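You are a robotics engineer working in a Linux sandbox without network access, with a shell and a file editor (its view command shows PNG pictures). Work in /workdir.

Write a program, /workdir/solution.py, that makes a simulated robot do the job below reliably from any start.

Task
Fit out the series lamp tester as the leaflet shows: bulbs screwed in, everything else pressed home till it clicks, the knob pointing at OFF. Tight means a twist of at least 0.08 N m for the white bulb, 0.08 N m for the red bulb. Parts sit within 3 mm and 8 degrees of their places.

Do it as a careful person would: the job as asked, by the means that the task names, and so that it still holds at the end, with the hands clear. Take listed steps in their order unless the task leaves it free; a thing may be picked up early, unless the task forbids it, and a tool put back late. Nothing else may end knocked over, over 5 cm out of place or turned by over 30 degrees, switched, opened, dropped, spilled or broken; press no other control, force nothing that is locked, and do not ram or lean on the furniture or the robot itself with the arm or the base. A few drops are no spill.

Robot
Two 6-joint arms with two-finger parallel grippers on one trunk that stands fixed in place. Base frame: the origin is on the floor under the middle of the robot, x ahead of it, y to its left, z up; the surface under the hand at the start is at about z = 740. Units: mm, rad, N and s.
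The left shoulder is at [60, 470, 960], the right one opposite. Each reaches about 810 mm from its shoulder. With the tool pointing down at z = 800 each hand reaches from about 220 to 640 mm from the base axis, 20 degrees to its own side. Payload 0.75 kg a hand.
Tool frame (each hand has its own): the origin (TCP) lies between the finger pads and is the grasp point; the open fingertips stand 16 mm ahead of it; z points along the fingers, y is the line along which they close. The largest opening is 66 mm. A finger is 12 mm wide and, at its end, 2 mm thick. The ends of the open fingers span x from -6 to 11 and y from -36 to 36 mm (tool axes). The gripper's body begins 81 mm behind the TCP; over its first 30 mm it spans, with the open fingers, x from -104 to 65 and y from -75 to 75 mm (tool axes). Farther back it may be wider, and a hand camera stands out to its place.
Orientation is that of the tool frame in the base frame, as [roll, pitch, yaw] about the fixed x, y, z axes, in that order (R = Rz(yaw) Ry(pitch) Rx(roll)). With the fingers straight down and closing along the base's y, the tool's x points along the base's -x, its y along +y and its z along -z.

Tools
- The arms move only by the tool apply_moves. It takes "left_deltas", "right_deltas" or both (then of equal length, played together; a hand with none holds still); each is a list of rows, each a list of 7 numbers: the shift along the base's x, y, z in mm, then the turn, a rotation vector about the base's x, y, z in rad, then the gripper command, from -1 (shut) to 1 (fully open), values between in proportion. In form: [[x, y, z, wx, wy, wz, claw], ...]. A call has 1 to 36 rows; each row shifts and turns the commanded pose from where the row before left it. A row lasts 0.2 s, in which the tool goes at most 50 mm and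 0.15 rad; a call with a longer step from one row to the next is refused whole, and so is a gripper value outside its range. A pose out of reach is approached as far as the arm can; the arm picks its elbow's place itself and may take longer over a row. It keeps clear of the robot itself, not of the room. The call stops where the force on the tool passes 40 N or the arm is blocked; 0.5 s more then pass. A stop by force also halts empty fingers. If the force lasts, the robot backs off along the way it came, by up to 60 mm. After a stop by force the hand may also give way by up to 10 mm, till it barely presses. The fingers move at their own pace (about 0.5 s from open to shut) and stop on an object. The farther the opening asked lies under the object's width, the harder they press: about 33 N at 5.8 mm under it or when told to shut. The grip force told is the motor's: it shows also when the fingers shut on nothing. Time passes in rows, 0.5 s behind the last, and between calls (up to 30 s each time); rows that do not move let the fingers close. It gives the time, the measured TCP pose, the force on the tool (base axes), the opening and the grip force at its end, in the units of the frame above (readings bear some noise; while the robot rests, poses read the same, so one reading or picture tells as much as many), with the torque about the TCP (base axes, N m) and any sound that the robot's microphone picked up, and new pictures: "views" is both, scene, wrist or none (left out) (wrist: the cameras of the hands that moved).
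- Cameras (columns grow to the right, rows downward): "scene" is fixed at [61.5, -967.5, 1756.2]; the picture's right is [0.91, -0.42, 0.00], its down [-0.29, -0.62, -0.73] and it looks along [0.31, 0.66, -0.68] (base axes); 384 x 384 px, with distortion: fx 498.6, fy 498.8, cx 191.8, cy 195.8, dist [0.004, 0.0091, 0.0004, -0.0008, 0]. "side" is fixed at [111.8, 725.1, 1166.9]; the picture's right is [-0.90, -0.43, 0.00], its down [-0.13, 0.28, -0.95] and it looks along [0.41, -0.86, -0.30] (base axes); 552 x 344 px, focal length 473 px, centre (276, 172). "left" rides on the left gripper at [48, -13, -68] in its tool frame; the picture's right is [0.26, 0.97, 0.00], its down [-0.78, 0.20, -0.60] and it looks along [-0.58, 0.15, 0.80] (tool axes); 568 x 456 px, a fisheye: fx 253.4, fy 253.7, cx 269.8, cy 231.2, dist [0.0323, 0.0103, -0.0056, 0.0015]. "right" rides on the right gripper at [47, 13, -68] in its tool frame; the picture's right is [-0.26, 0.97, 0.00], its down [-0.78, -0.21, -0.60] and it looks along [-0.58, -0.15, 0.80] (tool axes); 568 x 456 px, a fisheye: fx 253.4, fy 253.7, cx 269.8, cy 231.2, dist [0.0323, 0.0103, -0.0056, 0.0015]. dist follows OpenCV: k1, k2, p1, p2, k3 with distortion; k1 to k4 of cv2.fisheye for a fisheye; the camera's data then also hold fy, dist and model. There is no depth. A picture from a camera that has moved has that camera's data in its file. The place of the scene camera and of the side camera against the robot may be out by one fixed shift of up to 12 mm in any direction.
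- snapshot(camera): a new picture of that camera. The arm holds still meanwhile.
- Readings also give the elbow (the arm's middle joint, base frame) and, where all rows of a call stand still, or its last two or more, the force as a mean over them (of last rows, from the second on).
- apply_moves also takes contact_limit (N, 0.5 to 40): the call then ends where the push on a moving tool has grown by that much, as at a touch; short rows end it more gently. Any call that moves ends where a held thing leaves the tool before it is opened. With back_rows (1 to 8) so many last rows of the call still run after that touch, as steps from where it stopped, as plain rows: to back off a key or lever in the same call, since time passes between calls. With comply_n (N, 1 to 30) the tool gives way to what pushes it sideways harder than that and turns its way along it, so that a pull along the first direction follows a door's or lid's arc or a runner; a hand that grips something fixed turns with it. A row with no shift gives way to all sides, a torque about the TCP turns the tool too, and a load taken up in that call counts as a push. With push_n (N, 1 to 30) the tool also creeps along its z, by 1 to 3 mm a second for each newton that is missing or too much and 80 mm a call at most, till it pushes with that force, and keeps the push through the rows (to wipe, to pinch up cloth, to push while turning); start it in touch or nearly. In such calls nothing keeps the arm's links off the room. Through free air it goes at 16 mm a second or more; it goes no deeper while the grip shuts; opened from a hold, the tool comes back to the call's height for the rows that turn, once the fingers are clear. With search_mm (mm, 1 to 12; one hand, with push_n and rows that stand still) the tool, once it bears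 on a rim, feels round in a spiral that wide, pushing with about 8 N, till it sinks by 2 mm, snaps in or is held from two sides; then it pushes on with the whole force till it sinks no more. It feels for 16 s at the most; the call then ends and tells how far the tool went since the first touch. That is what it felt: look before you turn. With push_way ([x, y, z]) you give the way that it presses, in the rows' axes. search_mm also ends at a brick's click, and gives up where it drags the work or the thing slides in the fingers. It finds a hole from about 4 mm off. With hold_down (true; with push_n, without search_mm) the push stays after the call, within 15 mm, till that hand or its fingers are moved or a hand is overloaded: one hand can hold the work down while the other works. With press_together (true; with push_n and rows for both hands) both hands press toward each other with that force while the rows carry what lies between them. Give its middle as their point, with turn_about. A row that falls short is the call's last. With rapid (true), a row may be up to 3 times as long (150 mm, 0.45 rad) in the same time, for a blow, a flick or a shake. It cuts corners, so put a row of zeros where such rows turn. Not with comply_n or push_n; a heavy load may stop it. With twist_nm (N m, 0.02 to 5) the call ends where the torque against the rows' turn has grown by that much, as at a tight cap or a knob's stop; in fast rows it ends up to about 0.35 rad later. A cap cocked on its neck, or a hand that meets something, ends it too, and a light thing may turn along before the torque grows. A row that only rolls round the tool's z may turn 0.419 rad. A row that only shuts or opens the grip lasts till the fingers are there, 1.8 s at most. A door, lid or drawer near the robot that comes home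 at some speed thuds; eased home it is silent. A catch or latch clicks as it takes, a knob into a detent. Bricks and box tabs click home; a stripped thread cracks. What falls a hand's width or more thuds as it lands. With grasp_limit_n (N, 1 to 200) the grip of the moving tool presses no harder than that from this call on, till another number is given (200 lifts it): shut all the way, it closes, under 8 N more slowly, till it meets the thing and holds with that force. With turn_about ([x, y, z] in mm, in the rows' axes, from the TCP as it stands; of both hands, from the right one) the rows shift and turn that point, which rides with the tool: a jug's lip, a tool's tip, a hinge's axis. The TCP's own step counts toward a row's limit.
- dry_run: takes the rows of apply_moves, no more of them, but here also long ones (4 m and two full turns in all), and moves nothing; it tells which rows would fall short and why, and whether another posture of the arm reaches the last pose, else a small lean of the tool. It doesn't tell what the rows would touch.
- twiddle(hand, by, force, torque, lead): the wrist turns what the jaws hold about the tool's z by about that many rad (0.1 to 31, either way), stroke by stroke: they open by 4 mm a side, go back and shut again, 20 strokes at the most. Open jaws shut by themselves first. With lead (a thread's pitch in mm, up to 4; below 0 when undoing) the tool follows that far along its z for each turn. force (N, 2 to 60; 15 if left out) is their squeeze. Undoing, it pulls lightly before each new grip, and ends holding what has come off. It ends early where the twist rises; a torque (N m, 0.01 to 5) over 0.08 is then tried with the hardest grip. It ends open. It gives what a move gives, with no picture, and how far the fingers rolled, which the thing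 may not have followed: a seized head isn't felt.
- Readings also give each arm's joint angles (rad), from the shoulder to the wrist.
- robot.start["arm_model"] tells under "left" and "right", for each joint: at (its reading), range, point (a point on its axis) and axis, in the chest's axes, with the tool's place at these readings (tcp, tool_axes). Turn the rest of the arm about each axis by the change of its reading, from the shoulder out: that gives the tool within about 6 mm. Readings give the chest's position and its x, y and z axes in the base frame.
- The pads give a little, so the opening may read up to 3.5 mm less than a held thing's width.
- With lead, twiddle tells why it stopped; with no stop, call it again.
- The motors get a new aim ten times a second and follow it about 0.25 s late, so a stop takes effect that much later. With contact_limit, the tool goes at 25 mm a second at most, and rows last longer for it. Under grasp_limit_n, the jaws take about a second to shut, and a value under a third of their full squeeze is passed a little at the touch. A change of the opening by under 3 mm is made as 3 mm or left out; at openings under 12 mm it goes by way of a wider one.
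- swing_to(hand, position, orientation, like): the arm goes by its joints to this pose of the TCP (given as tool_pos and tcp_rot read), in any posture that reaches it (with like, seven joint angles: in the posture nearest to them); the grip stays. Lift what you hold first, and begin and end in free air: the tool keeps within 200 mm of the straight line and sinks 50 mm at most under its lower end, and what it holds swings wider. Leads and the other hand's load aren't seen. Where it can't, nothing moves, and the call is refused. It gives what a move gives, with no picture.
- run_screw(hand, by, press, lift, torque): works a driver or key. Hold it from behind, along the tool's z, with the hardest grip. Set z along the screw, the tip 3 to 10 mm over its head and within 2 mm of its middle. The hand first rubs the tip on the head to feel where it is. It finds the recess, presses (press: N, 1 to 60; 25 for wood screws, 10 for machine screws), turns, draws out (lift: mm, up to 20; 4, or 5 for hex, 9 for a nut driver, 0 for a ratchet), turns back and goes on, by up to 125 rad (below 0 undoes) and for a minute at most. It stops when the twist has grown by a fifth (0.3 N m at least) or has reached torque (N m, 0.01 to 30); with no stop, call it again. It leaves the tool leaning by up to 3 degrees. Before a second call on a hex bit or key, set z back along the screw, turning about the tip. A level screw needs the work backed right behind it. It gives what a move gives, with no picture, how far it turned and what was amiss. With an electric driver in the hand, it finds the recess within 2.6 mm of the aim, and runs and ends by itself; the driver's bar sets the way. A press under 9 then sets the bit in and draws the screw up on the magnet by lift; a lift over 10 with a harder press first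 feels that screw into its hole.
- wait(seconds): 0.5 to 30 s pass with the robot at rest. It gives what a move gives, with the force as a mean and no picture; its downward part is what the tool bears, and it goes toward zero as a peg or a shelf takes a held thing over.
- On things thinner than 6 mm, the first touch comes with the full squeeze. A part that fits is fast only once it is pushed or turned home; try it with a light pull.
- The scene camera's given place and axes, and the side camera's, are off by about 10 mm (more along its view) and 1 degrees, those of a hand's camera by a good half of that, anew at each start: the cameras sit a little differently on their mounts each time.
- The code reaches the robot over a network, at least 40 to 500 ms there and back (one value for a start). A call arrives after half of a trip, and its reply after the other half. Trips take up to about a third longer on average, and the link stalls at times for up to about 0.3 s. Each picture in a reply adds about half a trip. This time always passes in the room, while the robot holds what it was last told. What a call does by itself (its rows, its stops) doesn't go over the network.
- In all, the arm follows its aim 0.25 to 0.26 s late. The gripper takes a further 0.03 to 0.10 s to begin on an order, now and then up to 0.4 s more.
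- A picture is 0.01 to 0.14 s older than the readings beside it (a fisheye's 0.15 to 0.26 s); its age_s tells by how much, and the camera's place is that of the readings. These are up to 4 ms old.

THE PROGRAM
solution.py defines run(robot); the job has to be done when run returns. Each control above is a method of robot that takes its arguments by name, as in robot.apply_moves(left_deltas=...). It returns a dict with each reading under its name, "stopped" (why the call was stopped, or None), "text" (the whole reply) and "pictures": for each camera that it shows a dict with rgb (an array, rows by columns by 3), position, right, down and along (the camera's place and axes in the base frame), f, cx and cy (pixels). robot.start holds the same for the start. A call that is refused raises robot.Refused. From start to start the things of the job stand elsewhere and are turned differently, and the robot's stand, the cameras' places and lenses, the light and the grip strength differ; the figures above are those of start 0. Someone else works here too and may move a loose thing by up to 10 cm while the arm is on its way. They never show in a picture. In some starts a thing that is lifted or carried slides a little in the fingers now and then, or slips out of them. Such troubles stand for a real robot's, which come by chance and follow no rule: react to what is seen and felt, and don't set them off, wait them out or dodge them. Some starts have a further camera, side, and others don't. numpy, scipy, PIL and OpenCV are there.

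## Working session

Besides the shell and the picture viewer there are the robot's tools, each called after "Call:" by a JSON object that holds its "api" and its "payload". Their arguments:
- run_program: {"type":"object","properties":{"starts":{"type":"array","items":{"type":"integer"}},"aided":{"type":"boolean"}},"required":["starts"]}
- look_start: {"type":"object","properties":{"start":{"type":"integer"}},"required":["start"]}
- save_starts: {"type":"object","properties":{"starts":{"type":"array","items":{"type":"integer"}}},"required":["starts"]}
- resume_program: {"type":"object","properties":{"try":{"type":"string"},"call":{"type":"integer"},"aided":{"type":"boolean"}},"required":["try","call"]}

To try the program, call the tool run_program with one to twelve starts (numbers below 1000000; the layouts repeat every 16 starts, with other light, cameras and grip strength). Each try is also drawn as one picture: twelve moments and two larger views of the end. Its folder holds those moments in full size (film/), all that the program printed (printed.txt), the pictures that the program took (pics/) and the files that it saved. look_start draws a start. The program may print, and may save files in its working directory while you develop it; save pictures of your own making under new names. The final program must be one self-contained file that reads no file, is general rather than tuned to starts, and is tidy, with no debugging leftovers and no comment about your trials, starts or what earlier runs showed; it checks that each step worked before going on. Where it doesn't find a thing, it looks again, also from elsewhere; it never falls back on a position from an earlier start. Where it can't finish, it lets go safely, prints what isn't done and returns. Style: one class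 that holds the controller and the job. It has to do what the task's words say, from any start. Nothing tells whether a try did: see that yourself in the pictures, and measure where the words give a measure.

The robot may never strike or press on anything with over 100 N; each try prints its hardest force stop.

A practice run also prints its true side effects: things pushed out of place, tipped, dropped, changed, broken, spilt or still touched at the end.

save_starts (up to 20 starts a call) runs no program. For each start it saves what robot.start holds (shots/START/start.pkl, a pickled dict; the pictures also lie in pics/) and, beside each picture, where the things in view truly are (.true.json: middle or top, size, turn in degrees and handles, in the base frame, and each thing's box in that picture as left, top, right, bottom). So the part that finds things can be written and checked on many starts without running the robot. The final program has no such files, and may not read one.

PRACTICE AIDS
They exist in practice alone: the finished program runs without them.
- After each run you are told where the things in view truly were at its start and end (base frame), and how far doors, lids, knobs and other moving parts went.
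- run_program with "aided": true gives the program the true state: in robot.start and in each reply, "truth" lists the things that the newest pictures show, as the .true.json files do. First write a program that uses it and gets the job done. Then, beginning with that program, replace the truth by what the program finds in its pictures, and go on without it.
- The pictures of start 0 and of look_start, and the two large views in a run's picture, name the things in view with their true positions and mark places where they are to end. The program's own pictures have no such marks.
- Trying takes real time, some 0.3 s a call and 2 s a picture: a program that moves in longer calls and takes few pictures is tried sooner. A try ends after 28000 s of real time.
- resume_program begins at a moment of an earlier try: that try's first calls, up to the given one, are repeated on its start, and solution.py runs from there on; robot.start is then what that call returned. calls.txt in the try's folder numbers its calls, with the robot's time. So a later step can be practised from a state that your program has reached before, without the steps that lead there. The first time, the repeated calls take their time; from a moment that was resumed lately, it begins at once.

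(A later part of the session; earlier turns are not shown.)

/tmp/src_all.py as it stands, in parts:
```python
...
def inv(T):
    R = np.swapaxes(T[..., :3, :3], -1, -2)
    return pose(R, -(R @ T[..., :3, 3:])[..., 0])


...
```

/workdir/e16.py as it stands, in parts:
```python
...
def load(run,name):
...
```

```bash
cd /workdir && sed -n 1950,2400p solution.py
```

```text
                 for skew in grips.skews[:None if askew else 1]]
        costs, turns = (np.concatenate(values) for values in zip(*found))
        return costs + grips.skew_costs[:len(costs), None, None], turns

    def plan(self, part, socket, aside=False):
        """The next move of a part toward its socket."""
        kind, grips = part.kind, self.grips[part.kind.name]
        self.refresh(part)
        entered = shifted(socket, kind.sink / 4 * EZ)
        (goal,), _ = site_costs(self.arms, kind, grips, entered[None], ROOM_TO_LEAVE, self.space, self.heaps, slack=0.5)
        for askew in (False, True):
            starts, turns = self.start_costs(part, askew)
            sites = self.spare_sites(part)[:None if askew else 0]
            spare, _ = site_costs(self.arms, kind, grips, sites, ROOM_TO_TAKE, self.space, self.heaps, 3)
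            a, g, costs = first_move(starts.min(0), spare, goal, grips.drawbacks, aside)
            if costs.min() < 2.3:
                break
        k = starts[:, a, g].argmin()
        return Plan(costs.min(), self.arms[a], g, kind.spins[turns[k, a, g]] @ grips.poses[g], grips.skews[k],
                    [[*sites, socket][i] for i in np.argsort(costs[:-1])[:6] if costs[i] < costs[-1]])

    def blocker(self, part):
        """The loose part, if there is one, without which another would be far easier to take."""
        def ease(*without):
            self.refresh(part, *without)
            return (self.start_costs(part, True)[0] + self.grips[part.kind.name].drawbacks).min()

        near = [other for other in self.parts if other is not part and other.socket is None and self.open_sockets(other.kind)
                and np.linalg.norm(other.middle - part.middle) < 110]
        costs = [ease() - 1.5] + [ease(other) for other in near]
        return [None, *near][np.argmin(costs)]

    def grasp(self, part, plan):
        """Close the hand on the part."""
        arm, grip, width = plan.arm, plan.held @ plan.skew, self.grips[part.kind.name].widths[plan.grip]
        tool = part.pose @ grip
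        up = way_up(tool)
        arm.opening = min(width + ROOM_TO_TAKE, 66)
        self.refresh()
        self.travel(arm, arm.posture(shifted(tool, 45 * up)))
        view = self.snap(arm)
        T, found = fine_pose([view], part.kind.solid, part.pose, self.scenery(part), prior=weights(0.7, 0.02))
        like = resemblance([view], part.kind, T[None], self.scenery(part))[0]
        if found < 0.08 or like < -0.5 * (found > 0.4):
            raise Trouble("it is no longer where it was")
        self.refresh(part)
        tool = T @ grip
        self.slide(arm, shifted(tool, 20 * up), still=2)
        self.settle(arm, shifted(tool, 20 * up), TIP, (1.5, 4), 2)
        self.slide(arm, tool, 7, still=2)
        self.settle(arm, tool, TIP, (1.5, 1.5))
        if np.linalg.norm(self.miss(arm, tool, TIP)[0]) > 6:
            raise Trouble("the fingers did not get round it")
        self.squeeze(arm)
        if not -6 < self.gap(arm) - width < 3:
            self.open_to(arm, max(width, self.gap(arm)) + ROOM_TO_TAKE)
            raise Trouble("the fingers did not close on it")
        arm.load, arm.hold, arm.width, arm.origin = part, inv(self.tool(arm)) @ tool @ inv(plan.held), width, T
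        arm.rival_holds = [inv(self.tool(arm)) @ T] * bool(self.gap(arm) > width + 0.5)

    def pick(self, part, plan):
        self.grasp(part, plan)
        self.back_off(plan.arm, still=3)
        self.check_load(plan.arm, self.snap(plan.arm), 2.5)

    def check_load(self, arm, view, doubt=1.0):
        """See how the part lies in the hand; if it seems to have slid, its former hold stays in mind."""
        part, tool = arm.load, view.camera @ inv(arm.mount)
        part.put(held_pose(view, part.kind, tool, [arm.hold] + arm.rival_holds[:2], self.scenery(part), doubt))
        if np.abs(difference(part.pose, tool @ arm.hold) * [1, 1, 1, 30, 30, 30]).max() > 3:
            arm.rival_holds.append(arm.hold)
        arm.hold = inv(tool) @ part.pose

    def target_for(self, arm, site, height=0.0):
        """How awkward it is to bring the part, as it is held, to so high over a site, and the site in the handiest of its like turns."""
        sites = site @ arm.load.kind.spins
        cost = hardship(arm, self.carrying(arm, sites, height), arm.width, ROOM_TO_LEAVE, self.space, self.heaps, slack=2.0)
        return cost.min(), sites[cost.argmin()]

    def carrying(self, arm, site, height):
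        """The tool's pose that has the held part so high over a site."""
        return shifted(site, height * EZ) @ inv(arm.hold)

    def offset(self, arm, site):
        """Where the held part's foot is, from its place at a site."""
        foot = arm.load.kind.foot * EZ
        return apply(self.tool(arm) @ arm.hold, foot) - apply(site, foot)

    def let_go(self, arm):
        """Open the hand and lift it off."""
        tool, part, arm.load = self.tool(arm), arm.load, None
        part.put(tool @ arm.hold)
        for room in (24, 16, 11, ROOM_TO_LEAVE):
            if self.space.clearance(tool[None], *hand_points(arm, arm.width, room))[0] > 1.5:
                break
        self.open_to(arm, arm.width + room)
        self.back_off(arm)
        self.refresh()

    def back_off(self, arm, **options):
        tool = self.tool(arm)
        self.slide(arm, shifted(tool, 45 * way_up(tool)), 12, **options)

    def ease(self, arm, point):
        """Stop pressing, and stay."""
        forces = np.r_[self.now[arm.name + "_contact_force"][2] - 10:0:-6, 0]
        self.bear(arm, [self.tool(arm)] * len(forces), point, forces, still=1)

    def set_down(self, arm, site):
        """Put the held part down gently."""
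        self.travel(arm, arm.posture(self.carrying(arm, site, 30)))
        self.check_load(arm, self.snap(arm))
        point = arm.hold[:3, 3]
        if not self.slide(arm, self.carrying(arm, site, 8), 6, still=2):
            self.brace(arm)
            self.bear(arm, [self.carrying(arm, site, height) for height in (5, 2, 0, -2)], point, [0.1] * 4, still=2)
        self.ease(arm, point)
        self.let_go(arm)

    def put_aside(self, arm):
        """Set the held part down wherever that is handiest, and as low as the grip allows; it may tip over from there."""
        part = arm.load
        self.refresh(part)
        R = pointing(*combinations(around(12), np.radians(np.arange(0, 65, 8)), (0, np.pi))) @ arm.hold[:3, :3]
        heights = np.concatenate([lift - (R[:, 2] @ part.kind.skin.T).min(1) for lift in (0, 4)])
        sites = np.concatenate([pose(np.r_[R, R], spot + heights[:, None] * EZ) for spot in self.spare_spots(part)] + [arm.origin[None]])
        cost = hardship(arm, sites @ inv(arm.hold), arm.width, ROOM_TO_LEAVE, self.space, self.heaps, 2, 1.0) + 0.15 * sites[:, 2, 3]
        cost[-1] = 100
        self.set_down(arm, sites[cost.argmin()])

    def lower(self, arm):
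        """Set the held part down on whatever is right under it."""
        tools = shifted(self.tool(arm), np.outer(np.arange(0, -400, -2), EZ))
        self.slide(arm, tools[(self.space.clearance(tools, self.outline(arm)) > 2).argmin()], still=2)
        self.let_go(arm)

    def move(self, part, plan, socket):
        """Carry a part one stage on its way; tells whether it now stands in its socket."""
        arm = plan.arm
        if not np.isfinite(plan.cost):
            raise Trouble("there is no way to take it")
        try:
            self.pick(part, plan)
            for site in plan.sites:
                cost, target = self.target_for(arm, site, (site is socket) * part.kind.sink / 2)
                if np.isfinite(cost):
                    (self.insert if site is socket else self.set_down)(arm, target)
                    return site is socket
            self.put_aside(arm)
            return False
        except Trouble:
            self.grips[part.kind.name].shun(plan.grip)
            raise

    def bring(self, part, socket):
        """Move a part toward its socket, or what hems it in out of the way; tells whether it now stands in its socket."""
        plan = self.plan(part, socket)
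        other = self.blocker(part) if plan.cost > 3.5 else None
        if other is None:
            return self.move(part, plan, socket)
        if self.inspect(other):
            self.move(other, self.plan(other, self.open_sockets(other.kind)[0], aside=True), None)
        return False

    # ------------------------------------------------------------ fitting

    def wiggle(self, arm, tool, point, reach, force=1, turns=8):
        """Lead a point that bears on something round a spiral, mostly by the wrist."""
        q, nimble = arm.posture(tool), np.array([0.1, 0, 0, 1, 1, 0])[:, None]
        slopes = (apply(arm.tool(q + 1e-4 * np.eye(6)), point) - apply(tool, point))[:, :2] * 1e4
        sideways = unit(slopes[0])
        t = np.linspace(0, 1, int(4.25 * turns) + 1)[1:, None]
        spiral = 1.6 * np.sin(2 * turns * np.pi * t) * sideways + np.cos(2 * turns * np.pi * t) * sideways[::-1] * [1, -1]
        spiral *= reach * (0.4 + 0.6 * t) * (t < 0.95)
        swing = spiral @ np.linalg.solve(slopes.T @ (nimble * slopes) + 30 * np.eye(2), (nimble * slopes).T)
        return self.bear(arm, [tool] * len(t), point, [force] * len(t), swing, still=2)

    def feel_in(self, arm, site):
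        """Feel the held part into the mouth of its socket; tells whether it went in, and not down beside it."""
        kind = arm.load.kind
        self.slide(arm, self.carrying(arm, site, kind.sink + 6), still=3)
        self.check_load(arm, self.sight_tester(arm))
        foot = apply(arm.hold, kind.foot * EZ)
        self.settle(arm, self.carrying(arm, site, kind.sink + 4), foot, (1.5, 3), 2)
        self.brace(arm)
        way_in = [self.carrying(arm, site, kind.sink - depth) for depth in (-1, 1, 3)]
        self.bear(arm, way_in, foot, [0.1, 0.1, 1], still=2)
        for reach in (4, 5, 6, None):
            off = self.offset(arm, site)
            sunk = off[2] < kind.sink - 2.5
            if sunk and np.hypot(*off[:2]) < 3.5:
                return True
            if sunk or not reach:
                break
            self.wiggle(arm, way_in[-1], foot, reach)
        self.ease(arm, foot)
        return False

    def insert(self, arm, site):
        """Put the held part into its socket, as far as the grip can push it, and let go."""
        kind, self.clicked = arm.load.kind, False
        self.travel(arm, arm.posture(self.carrying(arm, site, kind.sink + 25)))
        self.check_load(arm, self.sight_tester(arm))
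        if not any(self.feel_in(arm, site) for _ in range(2)):
            self.allow_for_sliding()
            raise Trouble("it didn't find its socket")
        tool = shifted(self.carrying(arm, site, 0), self.offset(arm, site) * [1, 1, 0])
        self.push(arm, tool, apply(arm.hold, kind.foot * EZ), (7,) if kind.thread else (7, 11, 15))
        off = self.offset(arm, site)
        if not self.clicked and np.hypot(*off[:2]) - min(off[2], 2.5) > (4.0 if kind.thread else 2.4):
            raise Trouble("it went past its socket")
        self.let_go(arm)

    def push(self, arm, tool, point, forces):
        """Press straight down, harder and harder, until it clicks; gives the height at which the point ended."""
        force = 0
        for wanted in forces:
            if self.clicked:
                break
            felt = self.now[arm.name + "_contact_force"][2] if force else 4
            last, force = force, min(force + max(wanted - felt, 1), wanted + 4)
            stopped = self.bear(arm, [tool] * 2, point, [(last + force) / 2, force], still=3)
            if not stopped and wanted > 20 and not self.clicked:
                stopped = self.wiggle(arm, tool, point, 0.3 * wanted - 3.5, force, 2)
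            off = self.miss(arm, tool, point)[0]
            if stopped or np.hypot(*off[:2]) > 8 or off[2] < -3.5:
                break
        height = self.miss(arm, tool, point)[0][2]
        self.ease(arm, point)
        return height

    def press_home(self, part, socket):
        """Press on a part that stands in its socket with the shut fingertips; gives how far it still stood out."""
        kind, R = part.kind, pointing(*combinations(around(24), np.radians([0, 10, 20, 30, 38, 46, 54]), around(8)))
        ends = np.concatenate([finger_corners(0, side)[0] for side in (-1, 1)])
        low = np.exp(-2 * (R[:, 2] @ (ends - TIP).T))
        tips = low @ ends / low.sum(1, keepdims=True)
        tools = pose(R, apply(socket, kind.top * EZ) - np.einsum("nij,nj->ni", R, tips))
        self.refresh(part)
        costs = np.array([hardship(arm, tools, 0, 0, self.space, self.heaps, 2) + 0.2 * (arm is not self.active) for arm in self.arms])
        a, k = np.unravel_index((costs + 0.6 * R[:, 2, 2]).argmin(), costs.shape)
        if not np.isfinite(costs[a, k]):
            raise Trouble("it can't be pressed")
        arm, tool, tip = self.arms[a], tools[k], tips[k]
        proud = np.clip(part.middle[2] - socket[2, 3], 3, kind.sink)
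        self.refresh()
        arm.opening = 0.0
        self.travel(arm, arm.posture(shifted(tool, (proud + 19) * EZ)))
        view = self.sight_tester(arm)
        T, _ = fine_pose([view], kind.solid, shifted(socket, proud * EZ), self.scenery(part), (8, 5, 3), weights(1.5, 0.06))
        lean = np.clip(T[:3, 2] * (kind.top - kind.foot), -4, 4) * [1, 1, 0]
        self.slide(arm, shifted(tool, (proud + 7) * EZ), still=2)
        self.settle(arm, shifted(tool, (proud + 7) * EZ), tip, (1.2, 3), 3)
        self.brace(arm)
        self.bear(arm, [shifted(tool, height * EZ) for height in np.linspace(proud + 4, 1, 3)], tip, [0.1, 0.1, 1], still=1)
        height = self.push(arm, shifted(tool, -lean), tip, (10, 14, 18, 22, 26, 30, 33))
        self.back_off(arm)
        return height

    def stroke_for(self, part):
        """The arm, and the poses of its tool along the longest handy clockwise stroke round a bulb."""
        lean, roll, azimuth = combinations(np.radians(np.arange(0, 75, 6)), (0, np.pi), -around(60))
        R = pointing(azimuth, lean, roll)
        tools, best = pose(R, part.middle - R @ PADS), (-np.inf,)
        self.refresh(part)
        for arm in self.arms:
            costs = np.maximum(*(hardship(arm, shifted(tools, z * EZ), 45, 14, self.space, self.heaps, 2) for z in (0, -part.kind.thread)))
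            costs, q = costs.reshape(-1, 60), arm.posture(tools).reshape(-1, 60, 6)
            costs[np.abs(q - np.roll(q, -1, 1)).max(-1) > 0.4] = np.inf
            for n in range(4, 32):
                runs = (np.arange(60)[:, None] + np.arange(n)) % 60
                worth = np.log(n) - 2.5 * costs[:, runs].max(-1)
                row, first = np.unravel_index(worth.argmax(), worth.shape)
                best = max(best, (worth.max(), arm, tools[60 * row + runs[first]]), key=lambda entry: entry[0])
        if not np.isfinite(best[0]):
            raise Trouble("it can't be turned")
        self.refresh()
        return best[1:]

    def stroke(self, arm, tools, force, **options):
        """Hold the globe lightly, turn it, let go and swing back; tells whether the twist stopped the hand."""
        self.settle(arm, tools[0], PADS, (1.5, 2), 2)
        self.squeeze(arm, force)
        if not 38 < self.gap(arm) < 48:
            self.open_to(arm, 59)
            raise Trouble("the fingers did not close on it")
        stopped = self.follow(arm, arm.posture(tools[1:]), still=1, **options)
        self.open_to(arm, 59)
        self.allow_for_sliding()
        done = np.linalg.norm(tools[:, :3, :3] - self.tool(arm)[:3, :3], axis=(1, 2)).argmin()
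        self.follow(arm, arm.posture(tools[done::-1]), still=3)
        return bool(stopped)

    def screw_in(self, part, socket):
        """Turn a bulb that stands in its holder until it is down and the twist has risen."""
        kind, heights = part.kind, []
        part.put(shifted(socket, min(part.middle[2] - socket[2, 3], 0) * EZ))
        arm, tools = self.stroke_for(part)
        tools, per_turn = shifted(tools, -part.middle), 60 / (len(tools) - 1)
        arm.opening = 59.0
        self.travel(arm, arm.posture(shifted(tools[0], part.middle + 40 * EZ)))
        self.sight_tester(arm)
        self.slide(arm, shifted(tools[0], part.middle), still=3)
        stopped = False
        for count in range(int(5 * per_turn) + 3):
            view = self.sight_tester(arm)
            T, found = fine_pose([view], kind.solid, part.pose, self.scenery(part), prior=weights(np.array([1, 1, 3]), 0.02))
            part.put(shifted(socket, (T[2, 3] - socket[2, 3]) * EZ))
            heights.append(T[2, 3] - socket[2, 3] + kind.thread)
            still = count >= per_turn and heights[-1 - int(per_turn)] - heights[-1] < 0.8
            if found < 0.12 or still and heights[-1] > 2.5:
                raise Trouble("it doesn't go down its thread")
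            if heights[-1] < 2.5 and (stopped or still):
                self.stroke(arm, shifted(tools[:7], part.middle), 12)
                self.back_off(arm)
                return
            stopped = self.stroke(arm, shifted(tools, part.middle - (heights[-1] > 4) * EZ), 10, twist_nm=0.18)
        raise Trouble("it doesn't get tight")

    def sits(self, part, place, across, height, lean):
        """Whether a part's foot is within so many mm of a place, it leans by less than an angle and, if keyed, isn't turned."""
        kind, T = part.kind, inv(place) @ part.pose
        foot = apply(T, kind.foot * EZ) - kind.foot * EZ
        keyed = kind.turnable or (T @ kind.spins)[:, 0, 0].max() > np.cos(MOST_TURN)
        return keyed and np.hypot(*foot[:2]) < across and foot[2] < height and angle_between(T[:3, 2], EZ) < lean

    def fasten(self, part, socket):
        """Screw in a part that stands in its socket, or press it till it clicks."""
        if part.kind.thread:
            return self.screw_in(part, socket)
        for _ in range(2):
            if self.clicked or self.press_home(part, socket) < -3.5:
                break
        if not self.clicked:
            raise Trouble("it doesn't click home")

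    def check_seat(self, part, home):
        """See that a part sits at home; gives the angle by which a knob is turned from there."""
        kind, views = part.kind, []
        for _ in range(4):
            part.put(home)
            self.refresh()
            views += filter(None, [self.look(self.active, part.middle, 170, views, 1.0)])
            if len(views) > 1:
                others = self.scenery(part)
                T, found = fine_pose(views, kind.solid, true_twin(views, kind, home, others) if kind.mark else home, others)
                part.put(aimed(views, kind, T))
                if found > 0.12 and self.shown(part, views, -0.1) and self.sits(part, home, 3, 3, 0.2):
                    angle = kind.turnable * np.arctan2(part.pose[1, 0], part.pose[0, 0])
                    part.put(home @ pose(rot_z(angle)))
                    return angle
        raise Trouble("it doesn't sit in its place")

    def turn(self, part, angle):
        """Turn the knob on its shaft."""
        target = part.pose @ pose(rot_z(angle))
        plan = self.plan(part, target)
        if not any(site is target for site in plan.sites):
            raise Trouble("it can't be turned")
        self.grasp(part, plan)
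        with suppress(Trouble):
            self.slide(plan.arm, self.carrying(plan.arm, target, 0), still=3)
        if plan.arm.load:
            self.let_go(plan.arm)

    def confirm(self, part, socket):
        """Count a part as fitted once it is seen in its place. The knob, which lags behind the fingers, is turned till it points at OFF."""
        for limit in np.linspace(0.07, 0.12, 10):
            angle = self.check_seat(part, shifted(socket, -part.kind.thread * EZ))
            if abs(angle) < limit:
                part.socket = socket
                return
            self.turn(part, np.clip(-1.4 * angle, -0.8, 0.8))
        raise Trouble("it doesn't point at OFF")

    # ------------------------------------------------------------ the job

    def recover(self):
        """After a trouble: get the hand clear and empty."""
        arm = self.active
        for put_down in (self.put_aside, self.put_aside, self.lower, self.let_go) if arm else ():
            try:
                if self.clearance(self.tool(arm)[None], self.outline(arm))[0] < 15 and put_down != self.let_go:
                    self.back_off(arm)
                if arm.load:
                    put_down(arm)
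                return
            except Trouble:
                continue

    def fit(self, kind, socket):
        """Fill one socket. A part that was pressed in vain is taken out again, to be looked at afresh."""
        troubles, pressed, self.clicked = [], False, False
        for _ in range(16):
            try:
                part = self.choose(kind, socket)
                standing = self.sits(part, socket, 4.5, kind.sink - 1.5, 0.3)
                if standing and pressed and not self.clicked:
                    self.move(part, self.plan(part, socket, aside=True), None)
                elif standing or self.bring(part, socket):
                    pressed = not kind.thread
                    self.fasten(part, socket)
                    return self.confirm(part, socket)
            except Trouble as trouble:
                troubles.append(trouble)
                if len(troubles) == 8:
                    break
                self.recover()
        raise Trouble(f"the {kind.name} could not be fitted: " + ", ".join(dict.fromkeys(map(str, troubles))))

    def look_over(self):
        """Tell whether all that was fitted is still there; what isn't counts as loose again."""
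        self.refresh()
        views = self.look_round(self.active, (0, 0, PLATE), 290, 3)
        gone = [part for part in self.parts if not self.shown(part, views, -0.25)]
        for part in gone:
            part.socket = None
        return not gone

    def fit_out(self):
        """Fit the parts in the leaflet's order."""
        self.get_ready()
        for _ in range(3):
            for kind in self.kinds.values():
                for socket in self.open_sockets(kind):
                    self.fit(kind, socket)
            if self.look_over():
                return

    def work(self):
        """Do the job, leave the hands empty and clear, and tell what isn't done."""
        try:
            self.fit_out()
        except Trouble as trouble:
            print(f"Stopped: {trouble}.")
        finally:
            self.recover()
            with suppress(Trouble):
                self.park(self.active or self.left)
            undone = [kind.name for kind in self.kinds.values() for _ in self.open_sockets(kind)]
            print("Not done: " + ", ".join(undone) if undone else "The tester is fitted out.")


def run(robot):
    Job(robot).work()
```

```bash
cd /workdir; cat full.py; cat tap.py
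```

```text
def run(robot):
    with open('log.txt','w',buffering=1) as f:
        out,sys.stdout=sys.stdout,f
        job=Job(Tap(robot)); guarded(job); sys.stdout=out
    print(*[l[:110] for l in open('log.txt') if any(w in l for w in ('TROUBLE','Not done','Error','DONE','INCOMPL'))][-6:],sep='')


import pickle, traceback, zlib, time
class Tap:
    """dev only: records every call"""
    def __init__(s,robot):
        s.r=robot; s.start=robot.start; s.Refused=robot.Refused; s.f=open('calls.pkl','wb'); s.n=0; s.all=[]; s.truth=robot.start.get('truth'); s.put('start',{},robot.start)
    def put(s,name,kw,out):
        out=dict(out)
        for t in out.get('truth') or []:
            if 'centre' in t and not any(u['name']==t['name'] and np.linalg.norm(np.subtract(u['centre'],t['centre']))<5 for u in s.all): s.all.append(t)
        if out.get('truth'): s.truth=out['truth']
        if out.get('pictures'): out['pictures']={c:{**p,'rgb':cv2.imencode('.png',p['rgb'])[1].tobytes()} for c,p in out['pictures'].items()}
        pickle.dump((name,kw,out),s.f); s.f.flush()
    def note(s,*a): pickle.dump(('note',a,None),s.f)
    def __getattr__(s,name):
        def call(**kw):
            out=getattr(s.r,name)(**kw); s.n+=1; s.put(name,kw,out); return out
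        return call
np.set_printoptions(suppress=True,linewidth=200,precision=2)
import resource, gzip
class _P(pickle.Pickler):
    def persistent_id(s,o):
        if isinstance(o,type) and globals().get(o.__name__) is o: return o.__name__
        if type(o).__name__ in('Tap','Replay'): return 'ROBOT'
class _U(pickle.Unpickler):
    def persistent_load(s,n): return None if n=='ROBOT' else globals()[n]
def checkpoint(job):
    now=job.now; job.now=None
    with gzip.open('state_%d.pkl'%job.robot.n,'wb',1) as f: _P(f).dump(job)
    job.now=now; print('checkpoint',job.robot.n)
def restore(robot,run,n):
    with gzip.open('/workdir/runs/%s/state_%d.pkl'%(run,n),'rb') as f: job=_U(f).load()
    job.robot=Tap(robot); job.robot.n=n; job.now=robot.start; return job
def MB(): return 'MB %d cpu %.0f'%(resource.getrusage(0).ru_maxrss//1024,time.process_time())
def show(job,arm,tag,site=None):
    r=job.now; h=arm.name; s=''
    if site is not None:
        T=job.tool(arm)@arm.hold; f=np.array([0,0,arm.load.kind.foot]); s='foot %s rot %s'%((apply(T,f)-apply(site,f)).round(1),np.degrees(difference(T,site)[3:]).round(1))
    print(tag,'#%d t%.0f'%(job.robot.n,r['time_s']),s,'F',np.round(r.get(h+'_mean force',r[h+'_contact_force']),1),'gap',job.gap(arm),(r['stopped'] or '')[:60],r.get('heard',''))
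def log(job,*a):
    r=job.now; h=(job.active or job.right).name
    f=lambda v:'%.2f'%v if isinstance(v,(float,np.floating)) else str(np.round(v,2)) if isinstance(v,np.ndarray) else str(v)
    print('#%d t%.0f'%(job.robot.n,r['time_s']),*map(f,a),'| F',np.round(r.get(h+'_mean force',r[h+'_contact_force']),1),r[h+'_finger_gap'],(r['stopped'] or '')[:70],r.get('heard',''))
TRUE={'lens':'orange neon lens','knob':'regulator knob','link':'black shorting link','fuse':'china fuse carrier'}
def wrong(job,kind,T):
    """estimated pose against the truth of the newest picture"""
    r=job.robot
    if T is None or not getattr(r,'truth',None): return ''
    for t in r.truth:
        if t['name']=='series lamp tester': r.tester=t
    if not isinstance(r.__dict__.get('tester'),dict): return ''
    B=pose(rot_z(np.radians(r.tester['yaw']+90)),[*r.tester['centre'][:2],740.]); W=B@T
    name=TRUE.get(kind.name,kind.name.replace(' cap',' test cap')); mid=apply(W,(kind.top+kind.foot)/2*EZ)
    c=[t for t in r.truth if t['name']==name]
    if not c: return '(unseen)'
    t=min(c,key=lambda t:np.linalg.norm(t['centre']-mid)); s=''
    if kind.name=='knob': s=' yaw %.0f/%.0f'%(np.degrees(np.arctan2(T[1,0],T[0,0])),(t['yaw']-r.tester['yaw']+180)%360-180)
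    return '(err %s tilt %.0f/%d%s)'%((mid-t['centre']).round(0),np.degrees(angle_between(W[:3,2],EZ)),t['tilt'],s)
def finish(job):
    r=job.robot; print('DONE' if all(not job.open_sockets(k) for k in job.kinds.values()) else 'INCOMPLETE',MB(),'t',job.now['time_s'])
def guarded(job):
    try: job.work()
    except Exception: traceback.print_exc(file=sys.stdout)
    finish(job)
import sys
```

```bash
cd /workdir && cat > f1.py <<'EOF'
import pickle,glob,numpy as np
def calls(p):
    with open(p,'rb') as f:
        while True:
            try: yield pickle.load(f)
            except EOFError: return
for run in sorted(glob.glob('runs/046_*')):
    C=[(n,kw,{k:v for k,v in o.items() if k not in('pictures','truth')}) for n,kw,o in calls(run+'/calls.pkl') if n=='apply_moves']
    out=[]
    for i,(n,kw,o) in enumerate(C):
        if kw.get('grasp_limit_n')==12:
            h='left' if 'left_deltas' in kw else 'right'
            # vertical torque about TCP: after closing, after final stroke, after opening
            tz=lambda j:C[j][2][h+'_ft_torque'][2]
            prev=[j for j in range(max(0,i-80),i) if 'twist_nm' in C[j][1]][-4:]
            out.append('strokes %s | last: closed %.2f turned %.2f opened %.2f'%([('%.2f'%tz(j))+('*' if C[j][2]['stopped'] else '') for j in prev],tz(i),tz(i+1),tz(i+2)))
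    print(run); print(*out,sep='\n')
EOF
python3 f1.py
```

```text
runs/046_start1013
strokes ['0.10', '0.06', '0.08', '-0.10*'] | last: closed -0.05 turned 0.44 opened 0.03
strokes ['0.11', '0.05', '0.10', '-0.17*'] | last: closed -0.05 turned 0.38 opened 0.00
runs/046_start1016
strokes ['0.09', '0.10', '0.06', '-0.19*'] | last: closed -0.23 turned 0.24 opened -0.01
strokes ['0.09', '0.08', '0.15', '-0.17*'] | last: closed 0.11 turned 0.39 opened 0.03
runs/046_start1018
strokes ['0.06', '0.07', '0.09', '-0.22*'] | last: closed -0.04 turned 0.51 opened 0.02
strokes ['0.02', '0.13', '0.07', '-0.20*'] | last: closed -0.01 turned 0.28 opened -0.05
runs/046_start1022
strokes ['0.08', '0.08', '0.06', '-0.21*'] | last: closed 0.09 turned 0.26 opened 0.01
strokes ['0.04', '0.05', '0.08', '-0.18*'] | last: closed 0.08 turned 0.44 opened 0.06
runs/046_start1032
strokes ['0.08', '0.12', '0.09', '-0.26*'] | last: closed 0.23 turned -0.20 opened 0.02
strokes ['0.11', '0.07', '0.12', '-0.17*'] | last: closed 0.02 turned 0.30 opened 0.02
runs/046_start1034
strokes ['-0.04', '0.09', '0.07', '-0.14*'] | last: closed 0.08 turned -0.04 opened 0.05
strokes ['0.05', '0.07', '0.04', '0.12*'] | last: closed 0.04 turned 0.42 opened 0.04
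runs/046_start1089
strokes ['0.11', '0.09', '0.03', '-0.19*'] | last: closed -0.07 turned 0.39 opened 0.06
strokes ['0.09', '0.06', '0.04', '-0.15*'] | last: closed -0.11 turned 0.44 opened 0.09
runs/046_start1091
strokes ['0.12', '0.11', '0.14', '-0.20*'] | last: closed 0.13 turned 0.46 opened 0.04
strokes ['0.08', '0.07', '0.08', '-0.21*'] | last: closed -0.08 turned 0.43 opened 0.00
```

```bash
cd /workdir && cat > f2.py <<'EOF'
import pickle,glob,sys,numpy as np
from scipy.spatial.transform import Rotation as Ro
def calls(p):
    with open(p,'rb') as f:
        while True:
            try: yield pickle.load(f)
            except EOFError: return
np.set_printoptions(suppress=True,precision=2,linewidth=200)
for run in sys.argv[1:]:
    C=[(n,kw,{k:v for k,v in o.items() if k not in('pictures',)}) for n,kw,o in calls('runs/'+run+'/calls.pkl') if n in('apply_moves','snapshot')]
    for i,(n,kw,o) in enumerate(C):
        if kw.get('grasp_limit_n')==12:
            h='left' if 'left_deltas' in kw else 'right'
            last=None
            for j in range(i-9,i+9):
                n,kw,o=C[j]
                if n=='snapshot':
                    print(j,'snap',[(t['name'],t['centre'],t['yaw']) for t in o.get('truth',[]) if 'bulb' in t['name'] and t['centre'][2]>825]); continue
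                if h+'_deltas' not in kw: continue
                R=Ro.from_euler('xyz',o[h+'_tcp_rot']); d=np.array(kw[h+'_deltas'])
                print(j,len(d),'cmd %.0f'%np.degrees(d[:,5].sum()),'got %.0f'%(np.degrees((R*last.inv()).as_rotvec()[2]) if last else 0),{k:v for k,v in kw.items() if 'deltas' not in k},'F',np.array(o[h+'_contact_force']),'T',np.array(o[h+'_ft_torque']),o[h+'_finger_gap'],o[h+'_gripper_force'],(o['stopped'] or '')[:90],o.get('heard',''))
                last=R
            print()
EOF
python3 f2.py 046_start1032 046_start1034
```

```text
696 2 cmd 0 got 0 {} F [-3.5  2.7  0.3] T [ 0.03 -0.03 -0.01] 59.2 0.0  
697 15 cmd 65 got 65 {} F [-5.3  5.8  1.2] T [ 0.02 -0.01 -0.04] 59.2 0.0  
698 snap [('red bulb', [611.0, 28.0, 832.0], -79.0)]
699 6 cmd 0 got 0 {'grasp_limit_n': 10} F [-5.1  5.5  0.6] T [-0.1  -0.05 -0.05] 42.8 8.6  
700 12 cmd -65 got -65 {'twist_nm': 0.18} F [ 3.5 -1.5  3. ] T [ 0.08  0.07 -0.26] 42.8 9.9 stopped in row 12 (left hand): the torque grew by the amount asked; the commanded pose is  
701 2 cmd 0 got 0 {} F [ 5.3 -3.5 -0.6] T [ 0.02  0.04 -0.05] 58.7 0.0  
702 15 cmd 64 got 64 {} F [-5.5  6.4  2.1] T [-0.05  0.02 -0.05] 58.7 0.1  
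703 snap [('red bulb', [611.0, 28.0, 831.0], -144.0)]
704 3 cmd 0 got 1 {} F [-7.1  7.5  0.8] T [-0.07 -0.01 -0.02] 58.7 0.1  
705 6 cmd 0 got 0 {'grasp_limit_n': 12} F [-1.9 -0.5  3.1] T [0.06 0.02 0.23] 42.8 10.6  
706 7 cmd -35 got -36 {} F [ 7.9 -6.2  0.1] T [-0.04  0.15 -0.2 ] 42.5 11.2  
707 2 cmd 0 got -0 {} F [ 1.8 -1.4 -1.8] T [-0.02 -0.01  0.02] 59.4 0.0  
708 10 cmd 35 got 36 {} F [-5.7  7.   1. ] T [-0.03  0.02 -0.07] 59.4 0.1  
709 4 cmd -0 got -0 {} F [ 1.5 -1.  -1.7] T [-0.05 -0.08 -0.01] 59.4 0.0  
710 19 cmd 36 got 44 {} F [-4.4  2.8 -0.2] T [-0.03 -0.13 -0.06] 66.1 0.1  
711 snap [('red bulb', [611.0, 28.0, 831.0], -144.0)]
712 18 cmd 51 got 54 {} F [-8.5  2.7  2. ] T [ 0.04 -0.12  0.02] 66.1 0.0  
713 snap [('red bulb', [611.0, 28.0, 831.0], -144.0)]

806 18 cmd 83 got 0 {} F [-5.8  6.2 -0.1] T [-0.02 -0.01 -0.04] 58.9 0.0  
807 snap [('white bulb', [608.0, 104.0, 832.0], -112.0), ('red bulb', [609.0, 29.0, 831.0], -144.0)]
808 3 cmd -0 got -0 {} F [ 1.  -1.7  2. ] T [0.04 0.03 0.06] 58.9 0.1  
809 6 cmd 0 got -0 {'grasp_limit_n': 10} F [-0.1  0.5  2.8] T [ 0.02 -0.06 -0.02] 43.0 8.7  
810 15 cmd -82 got -67 {'twist_nm': 0.18} F [ 3.8 -1.1  3.2] T [ 0.01  0.07 -0.17] 42.5 8.8 stopped in row 13 (left hand): the torque grew by the amount asked; the commanded pose is  
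811 2 cmd 0 got 0 {} F [ 2.4 -1.  -0.4] T [-0.06 -0.03  0.  ] 59.4 0.0  
812 15 cmd 67 got 68 {} F [-6.   5.8  1.5] T [-0.05 -0.02 -0.04] 59.4 0.1  
813 snap [('white bulb', [608.0, 104.0, 831.0], -163.0), ('red bulb', [609.0, 29.0, 831.0], -144.0)]
814 3 cmd -1 got -1 {} F [-4.8  5.7  0.8] T [-0.03 -0.05  0.02] 59.4 0.1  
815 6 cmd 0 got 0 {'grasp_limit_n': 12} F [-7.1  6.1  2.3] T [-0.02 -0.05  0.02] 42.8 11.0  
816 7 cmd -35 got -35 {} F [ 5.4 -5.2  0.3] T [ 0.13 -0.08  0.3 ] 42.7 10.8  
817 2 cmd 0 got -1 {} F [ 3.8 -2.5 -1.3] T [-0.04 -0.01  0.02] 58.7 0.0  
818 10 cmd 36 got 36 {} F [-4.9  5.3  0.8] T [-0.05  0.03 -0.05] 58.7 0.1  
819 4 cmd -0 got 0 {} F [ 0.3 -0.3 -1.8] T [-0.01 -0.07  0.01] 58.7 0.1  
820 10 cmd 14 got 15 {} F [ 0.2  0.  -2.4] T [-0.02 -0.09 -0.04] 65.5 0.0  
821 snap [('white bulb', [608.0, 104.0, 831.0], -163.0), ('red bulb', [609.0, 29.0, 831.0], -144.0)]
822 21 cmd 93 got 98 {} F [ 1.7 -0.6  1.2] T [ 0.04 -0.09 -0.01] 65.5 0.0  
823 snap [('white bulb', [608.0, 104.0, 831.0], -163.0), ('red bulb', [609.0, 29.0, 831.0], -144.0)]

726 snap [('red bulb', [562.0, -25.0, 832.0], -7.0)]
727 3 cmd 0 got 0 {} F [2.2 0.9 1.8] T [-0.06  0.07  0.02] 59.2 0.1  
728 3 cmd 1 got 1 {} F [-7.5 -4.7  1. ] T [-0.03 -0.08 -0.07] 59.2 0.2  
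729 6 cmd 0 got -0 {'grasp_limit_n': 10} F [-6.  -3.1  0.3] T [ 0.06 -0.21 -0.08] 42.8 7.4  
730 15 cmd -83 got -46 {'twist_nm': 0.18} F [-1.4 -1.9  1.9] T [-0.06  0.04 -0.14] 43.0 8.9 stopped in row 9 (right hand): the torque grew by the amount asked; the commanded pose is  
731 2 cmd 0 got 1 {} F [ 1.3  2.3 -0.2] T [-0.06  0.06 -0.02] 58.9 0.0  
732 12 cmd 46 got 45 {} F [-7.8 -4.3  1. ] T [-0.02  0.04 -0.05] 58.9 0.0  
733 snap [('red bulb', [562.0, -25.0, 831.0], -56.0)]
734 3 cmd -0 got 1 {} F [-8.4 -5.1  0.8] T [-0.02 -0.08  0.01] 58.9 0.0  
735 6 cmd 0 got -0 {'grasp_limit_n': 12} F [-1.4 -1.2  0.6] T [-0.09 -0.07  0.08] 43.0 9.9  
736 7 cmd -36 got -36 {} F [ 7.3  5.  -1.3] T [-0.17 -0.12 -0.04] 42.7 10.8  
737 2 cmd 0 got -0 {} F [ 8.1  4.9 -2.1] T [0.   0.04 0.05] 58.6 0.1  
738 10 cmd 36 got 36 {} F [-8.2 -4.1  0.9] T [-0.03  0.01 -0.07] 58.6 0.1  
739 4 cmd -0 got 0 {} F [-1.  -0.5 -2.2] T [ 0.06 -0.01 -0.01] 58.6 0.2  
740 10 cmd 26 got 28 {} F [ 4.5  2.9 -1.5] T [ 0.06 -0.05 -0.06] 65.6 0.0  
741 snap [('red bulb', [562.0, -25.0, 831.0], -56.0)]
742 23 cmd 93 got 101 {} F [ 3.9  6.3 -1.8] T [0.12 0.02 0.  ] 65.6 0.1  
743 snap [('red bulb', [562.0, -25.0, 831.0], -56.0)]

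834 19 cmd 89 got 0 {} F [-5.5  7.2  1.1] T [ 0.    0.06 -0.1 ] 58.6 0.0  
835 snap [('white bulb', [560.0, 52.0, 832.0], 109.0), ('red bulb', [561.0, -23.0, 831.0], -56.0)]
836 3 cmd -0 got 0 {} F [-6.1  7.   0.7] T [-0.07 -0.01  0.  ] 58.6 0.0  
837 6 cmd 0 got -0 {'grasp_limit_n': 10} F [-0.4  1.   0.9] T [-0.01  0.08  0.04] 42.7 7.9  
838 16 cmd -90 got -89 {'twist_nm': 0.18} F [-2.   0.9 -0.7] T [ 0.08 -0.07  0.12] 42.7 8.7 stopped in row 16 (left hand): the torque grew by the amount asked; the commanded pose is  
839 2 cmd 0 got 0 {} F [ 3.7 -2.9  0.4] T [ 0.04  0.02 -0.01] 58.7 0.1  
840 19 cmd 88 got 89 {} F [-5.3  6.8  1.2] T [ 0.    0.   -0.04] 58.7 0.1  
841 snap [('white bulb', [560.0, 52.0, 831.0], 25.0), ('red bulb', [561.0, -23.0, 831.0], -56.0)]
842 3 cmd -0 got -0 {} F [-4.1  4.8  1.3] T [-0.01  0.02  0.07] 58.7 0.0  
843 6 cmd 0 got -0 {'grasp_limit_n': 12} F [-3.4  3.6  1.1] T [0.09 0.02 0.04] 42.5 11.1  
844 7 cmd -36 got -36 {} F [ 8.2 -8.  -4.2] T [ 0.12 -0.08  0.42] 42.8 11.3  
845 2 cmd 0 got -0 {} F [ 5.2 -5.4 -1.2] T [-0.02  0.    0.04] 58.8 0.0  
846 10 cmd 36 got 36 {} F [-5.6  6.9  0.4] T [ 0.01 -0.01 -0.07] 58.8 0.1  
847 4 cmd 0 got 0 {} F [-1.   0.6 -2.5] T [-0.03 -0.04  0.03] 58.8 0.1  
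848 8 cmd 20 got 21 {} F [ 5.9 -8.5  0.6] T [ 0.06 -0.03 -0.06] 65.8 0.0  
849 snap [('white bulb', [560.0, 52.0, 831.0], 25.0), ('red bulb', [561.0, -23.0, 831.0], -56.0)]
850 18 cmd 75 got 81 {} F [ 7.3 -3.3 -0.5] T [ 0.06 -0.04 -0.1 ] 65.8 0.1  
851 snap [('white bulb', [560.0, 52.0, 831.0], 25.0), ('red bulb', [561.0, -23.0, 831.0], -56.0)]
```

```bash
cd /workdir && sed -n 704,712p runs/046_start1032/calls.txt && cat > f3.py <<'EOF'
import pickle,sys,numpy as np
run,idx=sys.argv[1],int(sys.argv[2])
C=[]
with open('runs/%s/calls.pkl'%run,'rb') as f:
    while True:
        try: c=pickle.load(f)
        except EOFError: break
        if c[0] not in('start','note'): C.append((c[0],c[1]))
kw=C[idx][1]; h='left' if 'left_deltas' in kw else 'right'
rows=[r[:6] for r in kw[h+'_deltas'] if np.abs(r[:6]).max()>1e-9]
print(C[idx-1],len(rows))
open('solution.py','w').write('''
import numpy as np
from scipy.spatial.transform import Rotation as Ro
H=%r
ROWS=%r
def run(robot):
    R0=Ro.from_euler('xyz',robot.start[H+'_tcp_rot'])
    def go(rows,tag,**k):
        r=robot.apply_moves(**{H+'_deltas':rows},**k)
        t=robot.snapshot(camera=H).get('truth') or []
        print(tag,'hand %%.1f'%%np.degrees((Ro.from_euler('xyz',r[H+'_tcp_rot'])*R0.inv()).as_rotvec()[2]),'Tz %%.2f'%%r[H+'_ft_torque'][2],'F',r[H+'_contact_force'],r[H+'_finger_gap'],(r['stopped'] or '')[:50],[(x['name'][:5],x['yaw']) for x in t if 'bulb' in x['name'] and x['centre'][2]>825 or 'series' in x['name']])
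    go([[0]*6+[59/33-1]],'open')
    go([[0]*6+[-1]]*6,'shut',grasp_limit_n=15)
    for row in ROWS:
        for k in range(3):
            go([[v/3 for v in row]+[-1],[0]*6+[-1]],'back')
    go([[0]*6+[59/33-1]]*2,'open')
'''%(h,rows))
EOF
python3 f3.py 046_start1032 708
```

```text
704 1689.9 s snapshot
705 1691.6 s apply_moves
706 1694.6 s apply_moves
707 1697.5 s apply_moves
708 1699.0 s apply_moves
709 1701.9 s apply_moves
710 1703.6 s apply_moves
711 1708.3 s apply_moves
712 1708.7 s snapshot
('apply_moves', {'left_deltas': [[0.0, 0.0, 0.0, 0.0, 0.0, 0.0, 0.7878787878787878], [0.0, 0.0, 0.0, 0.0, 0.0, 0.0, 0.7878787878787878]]}) 7
```

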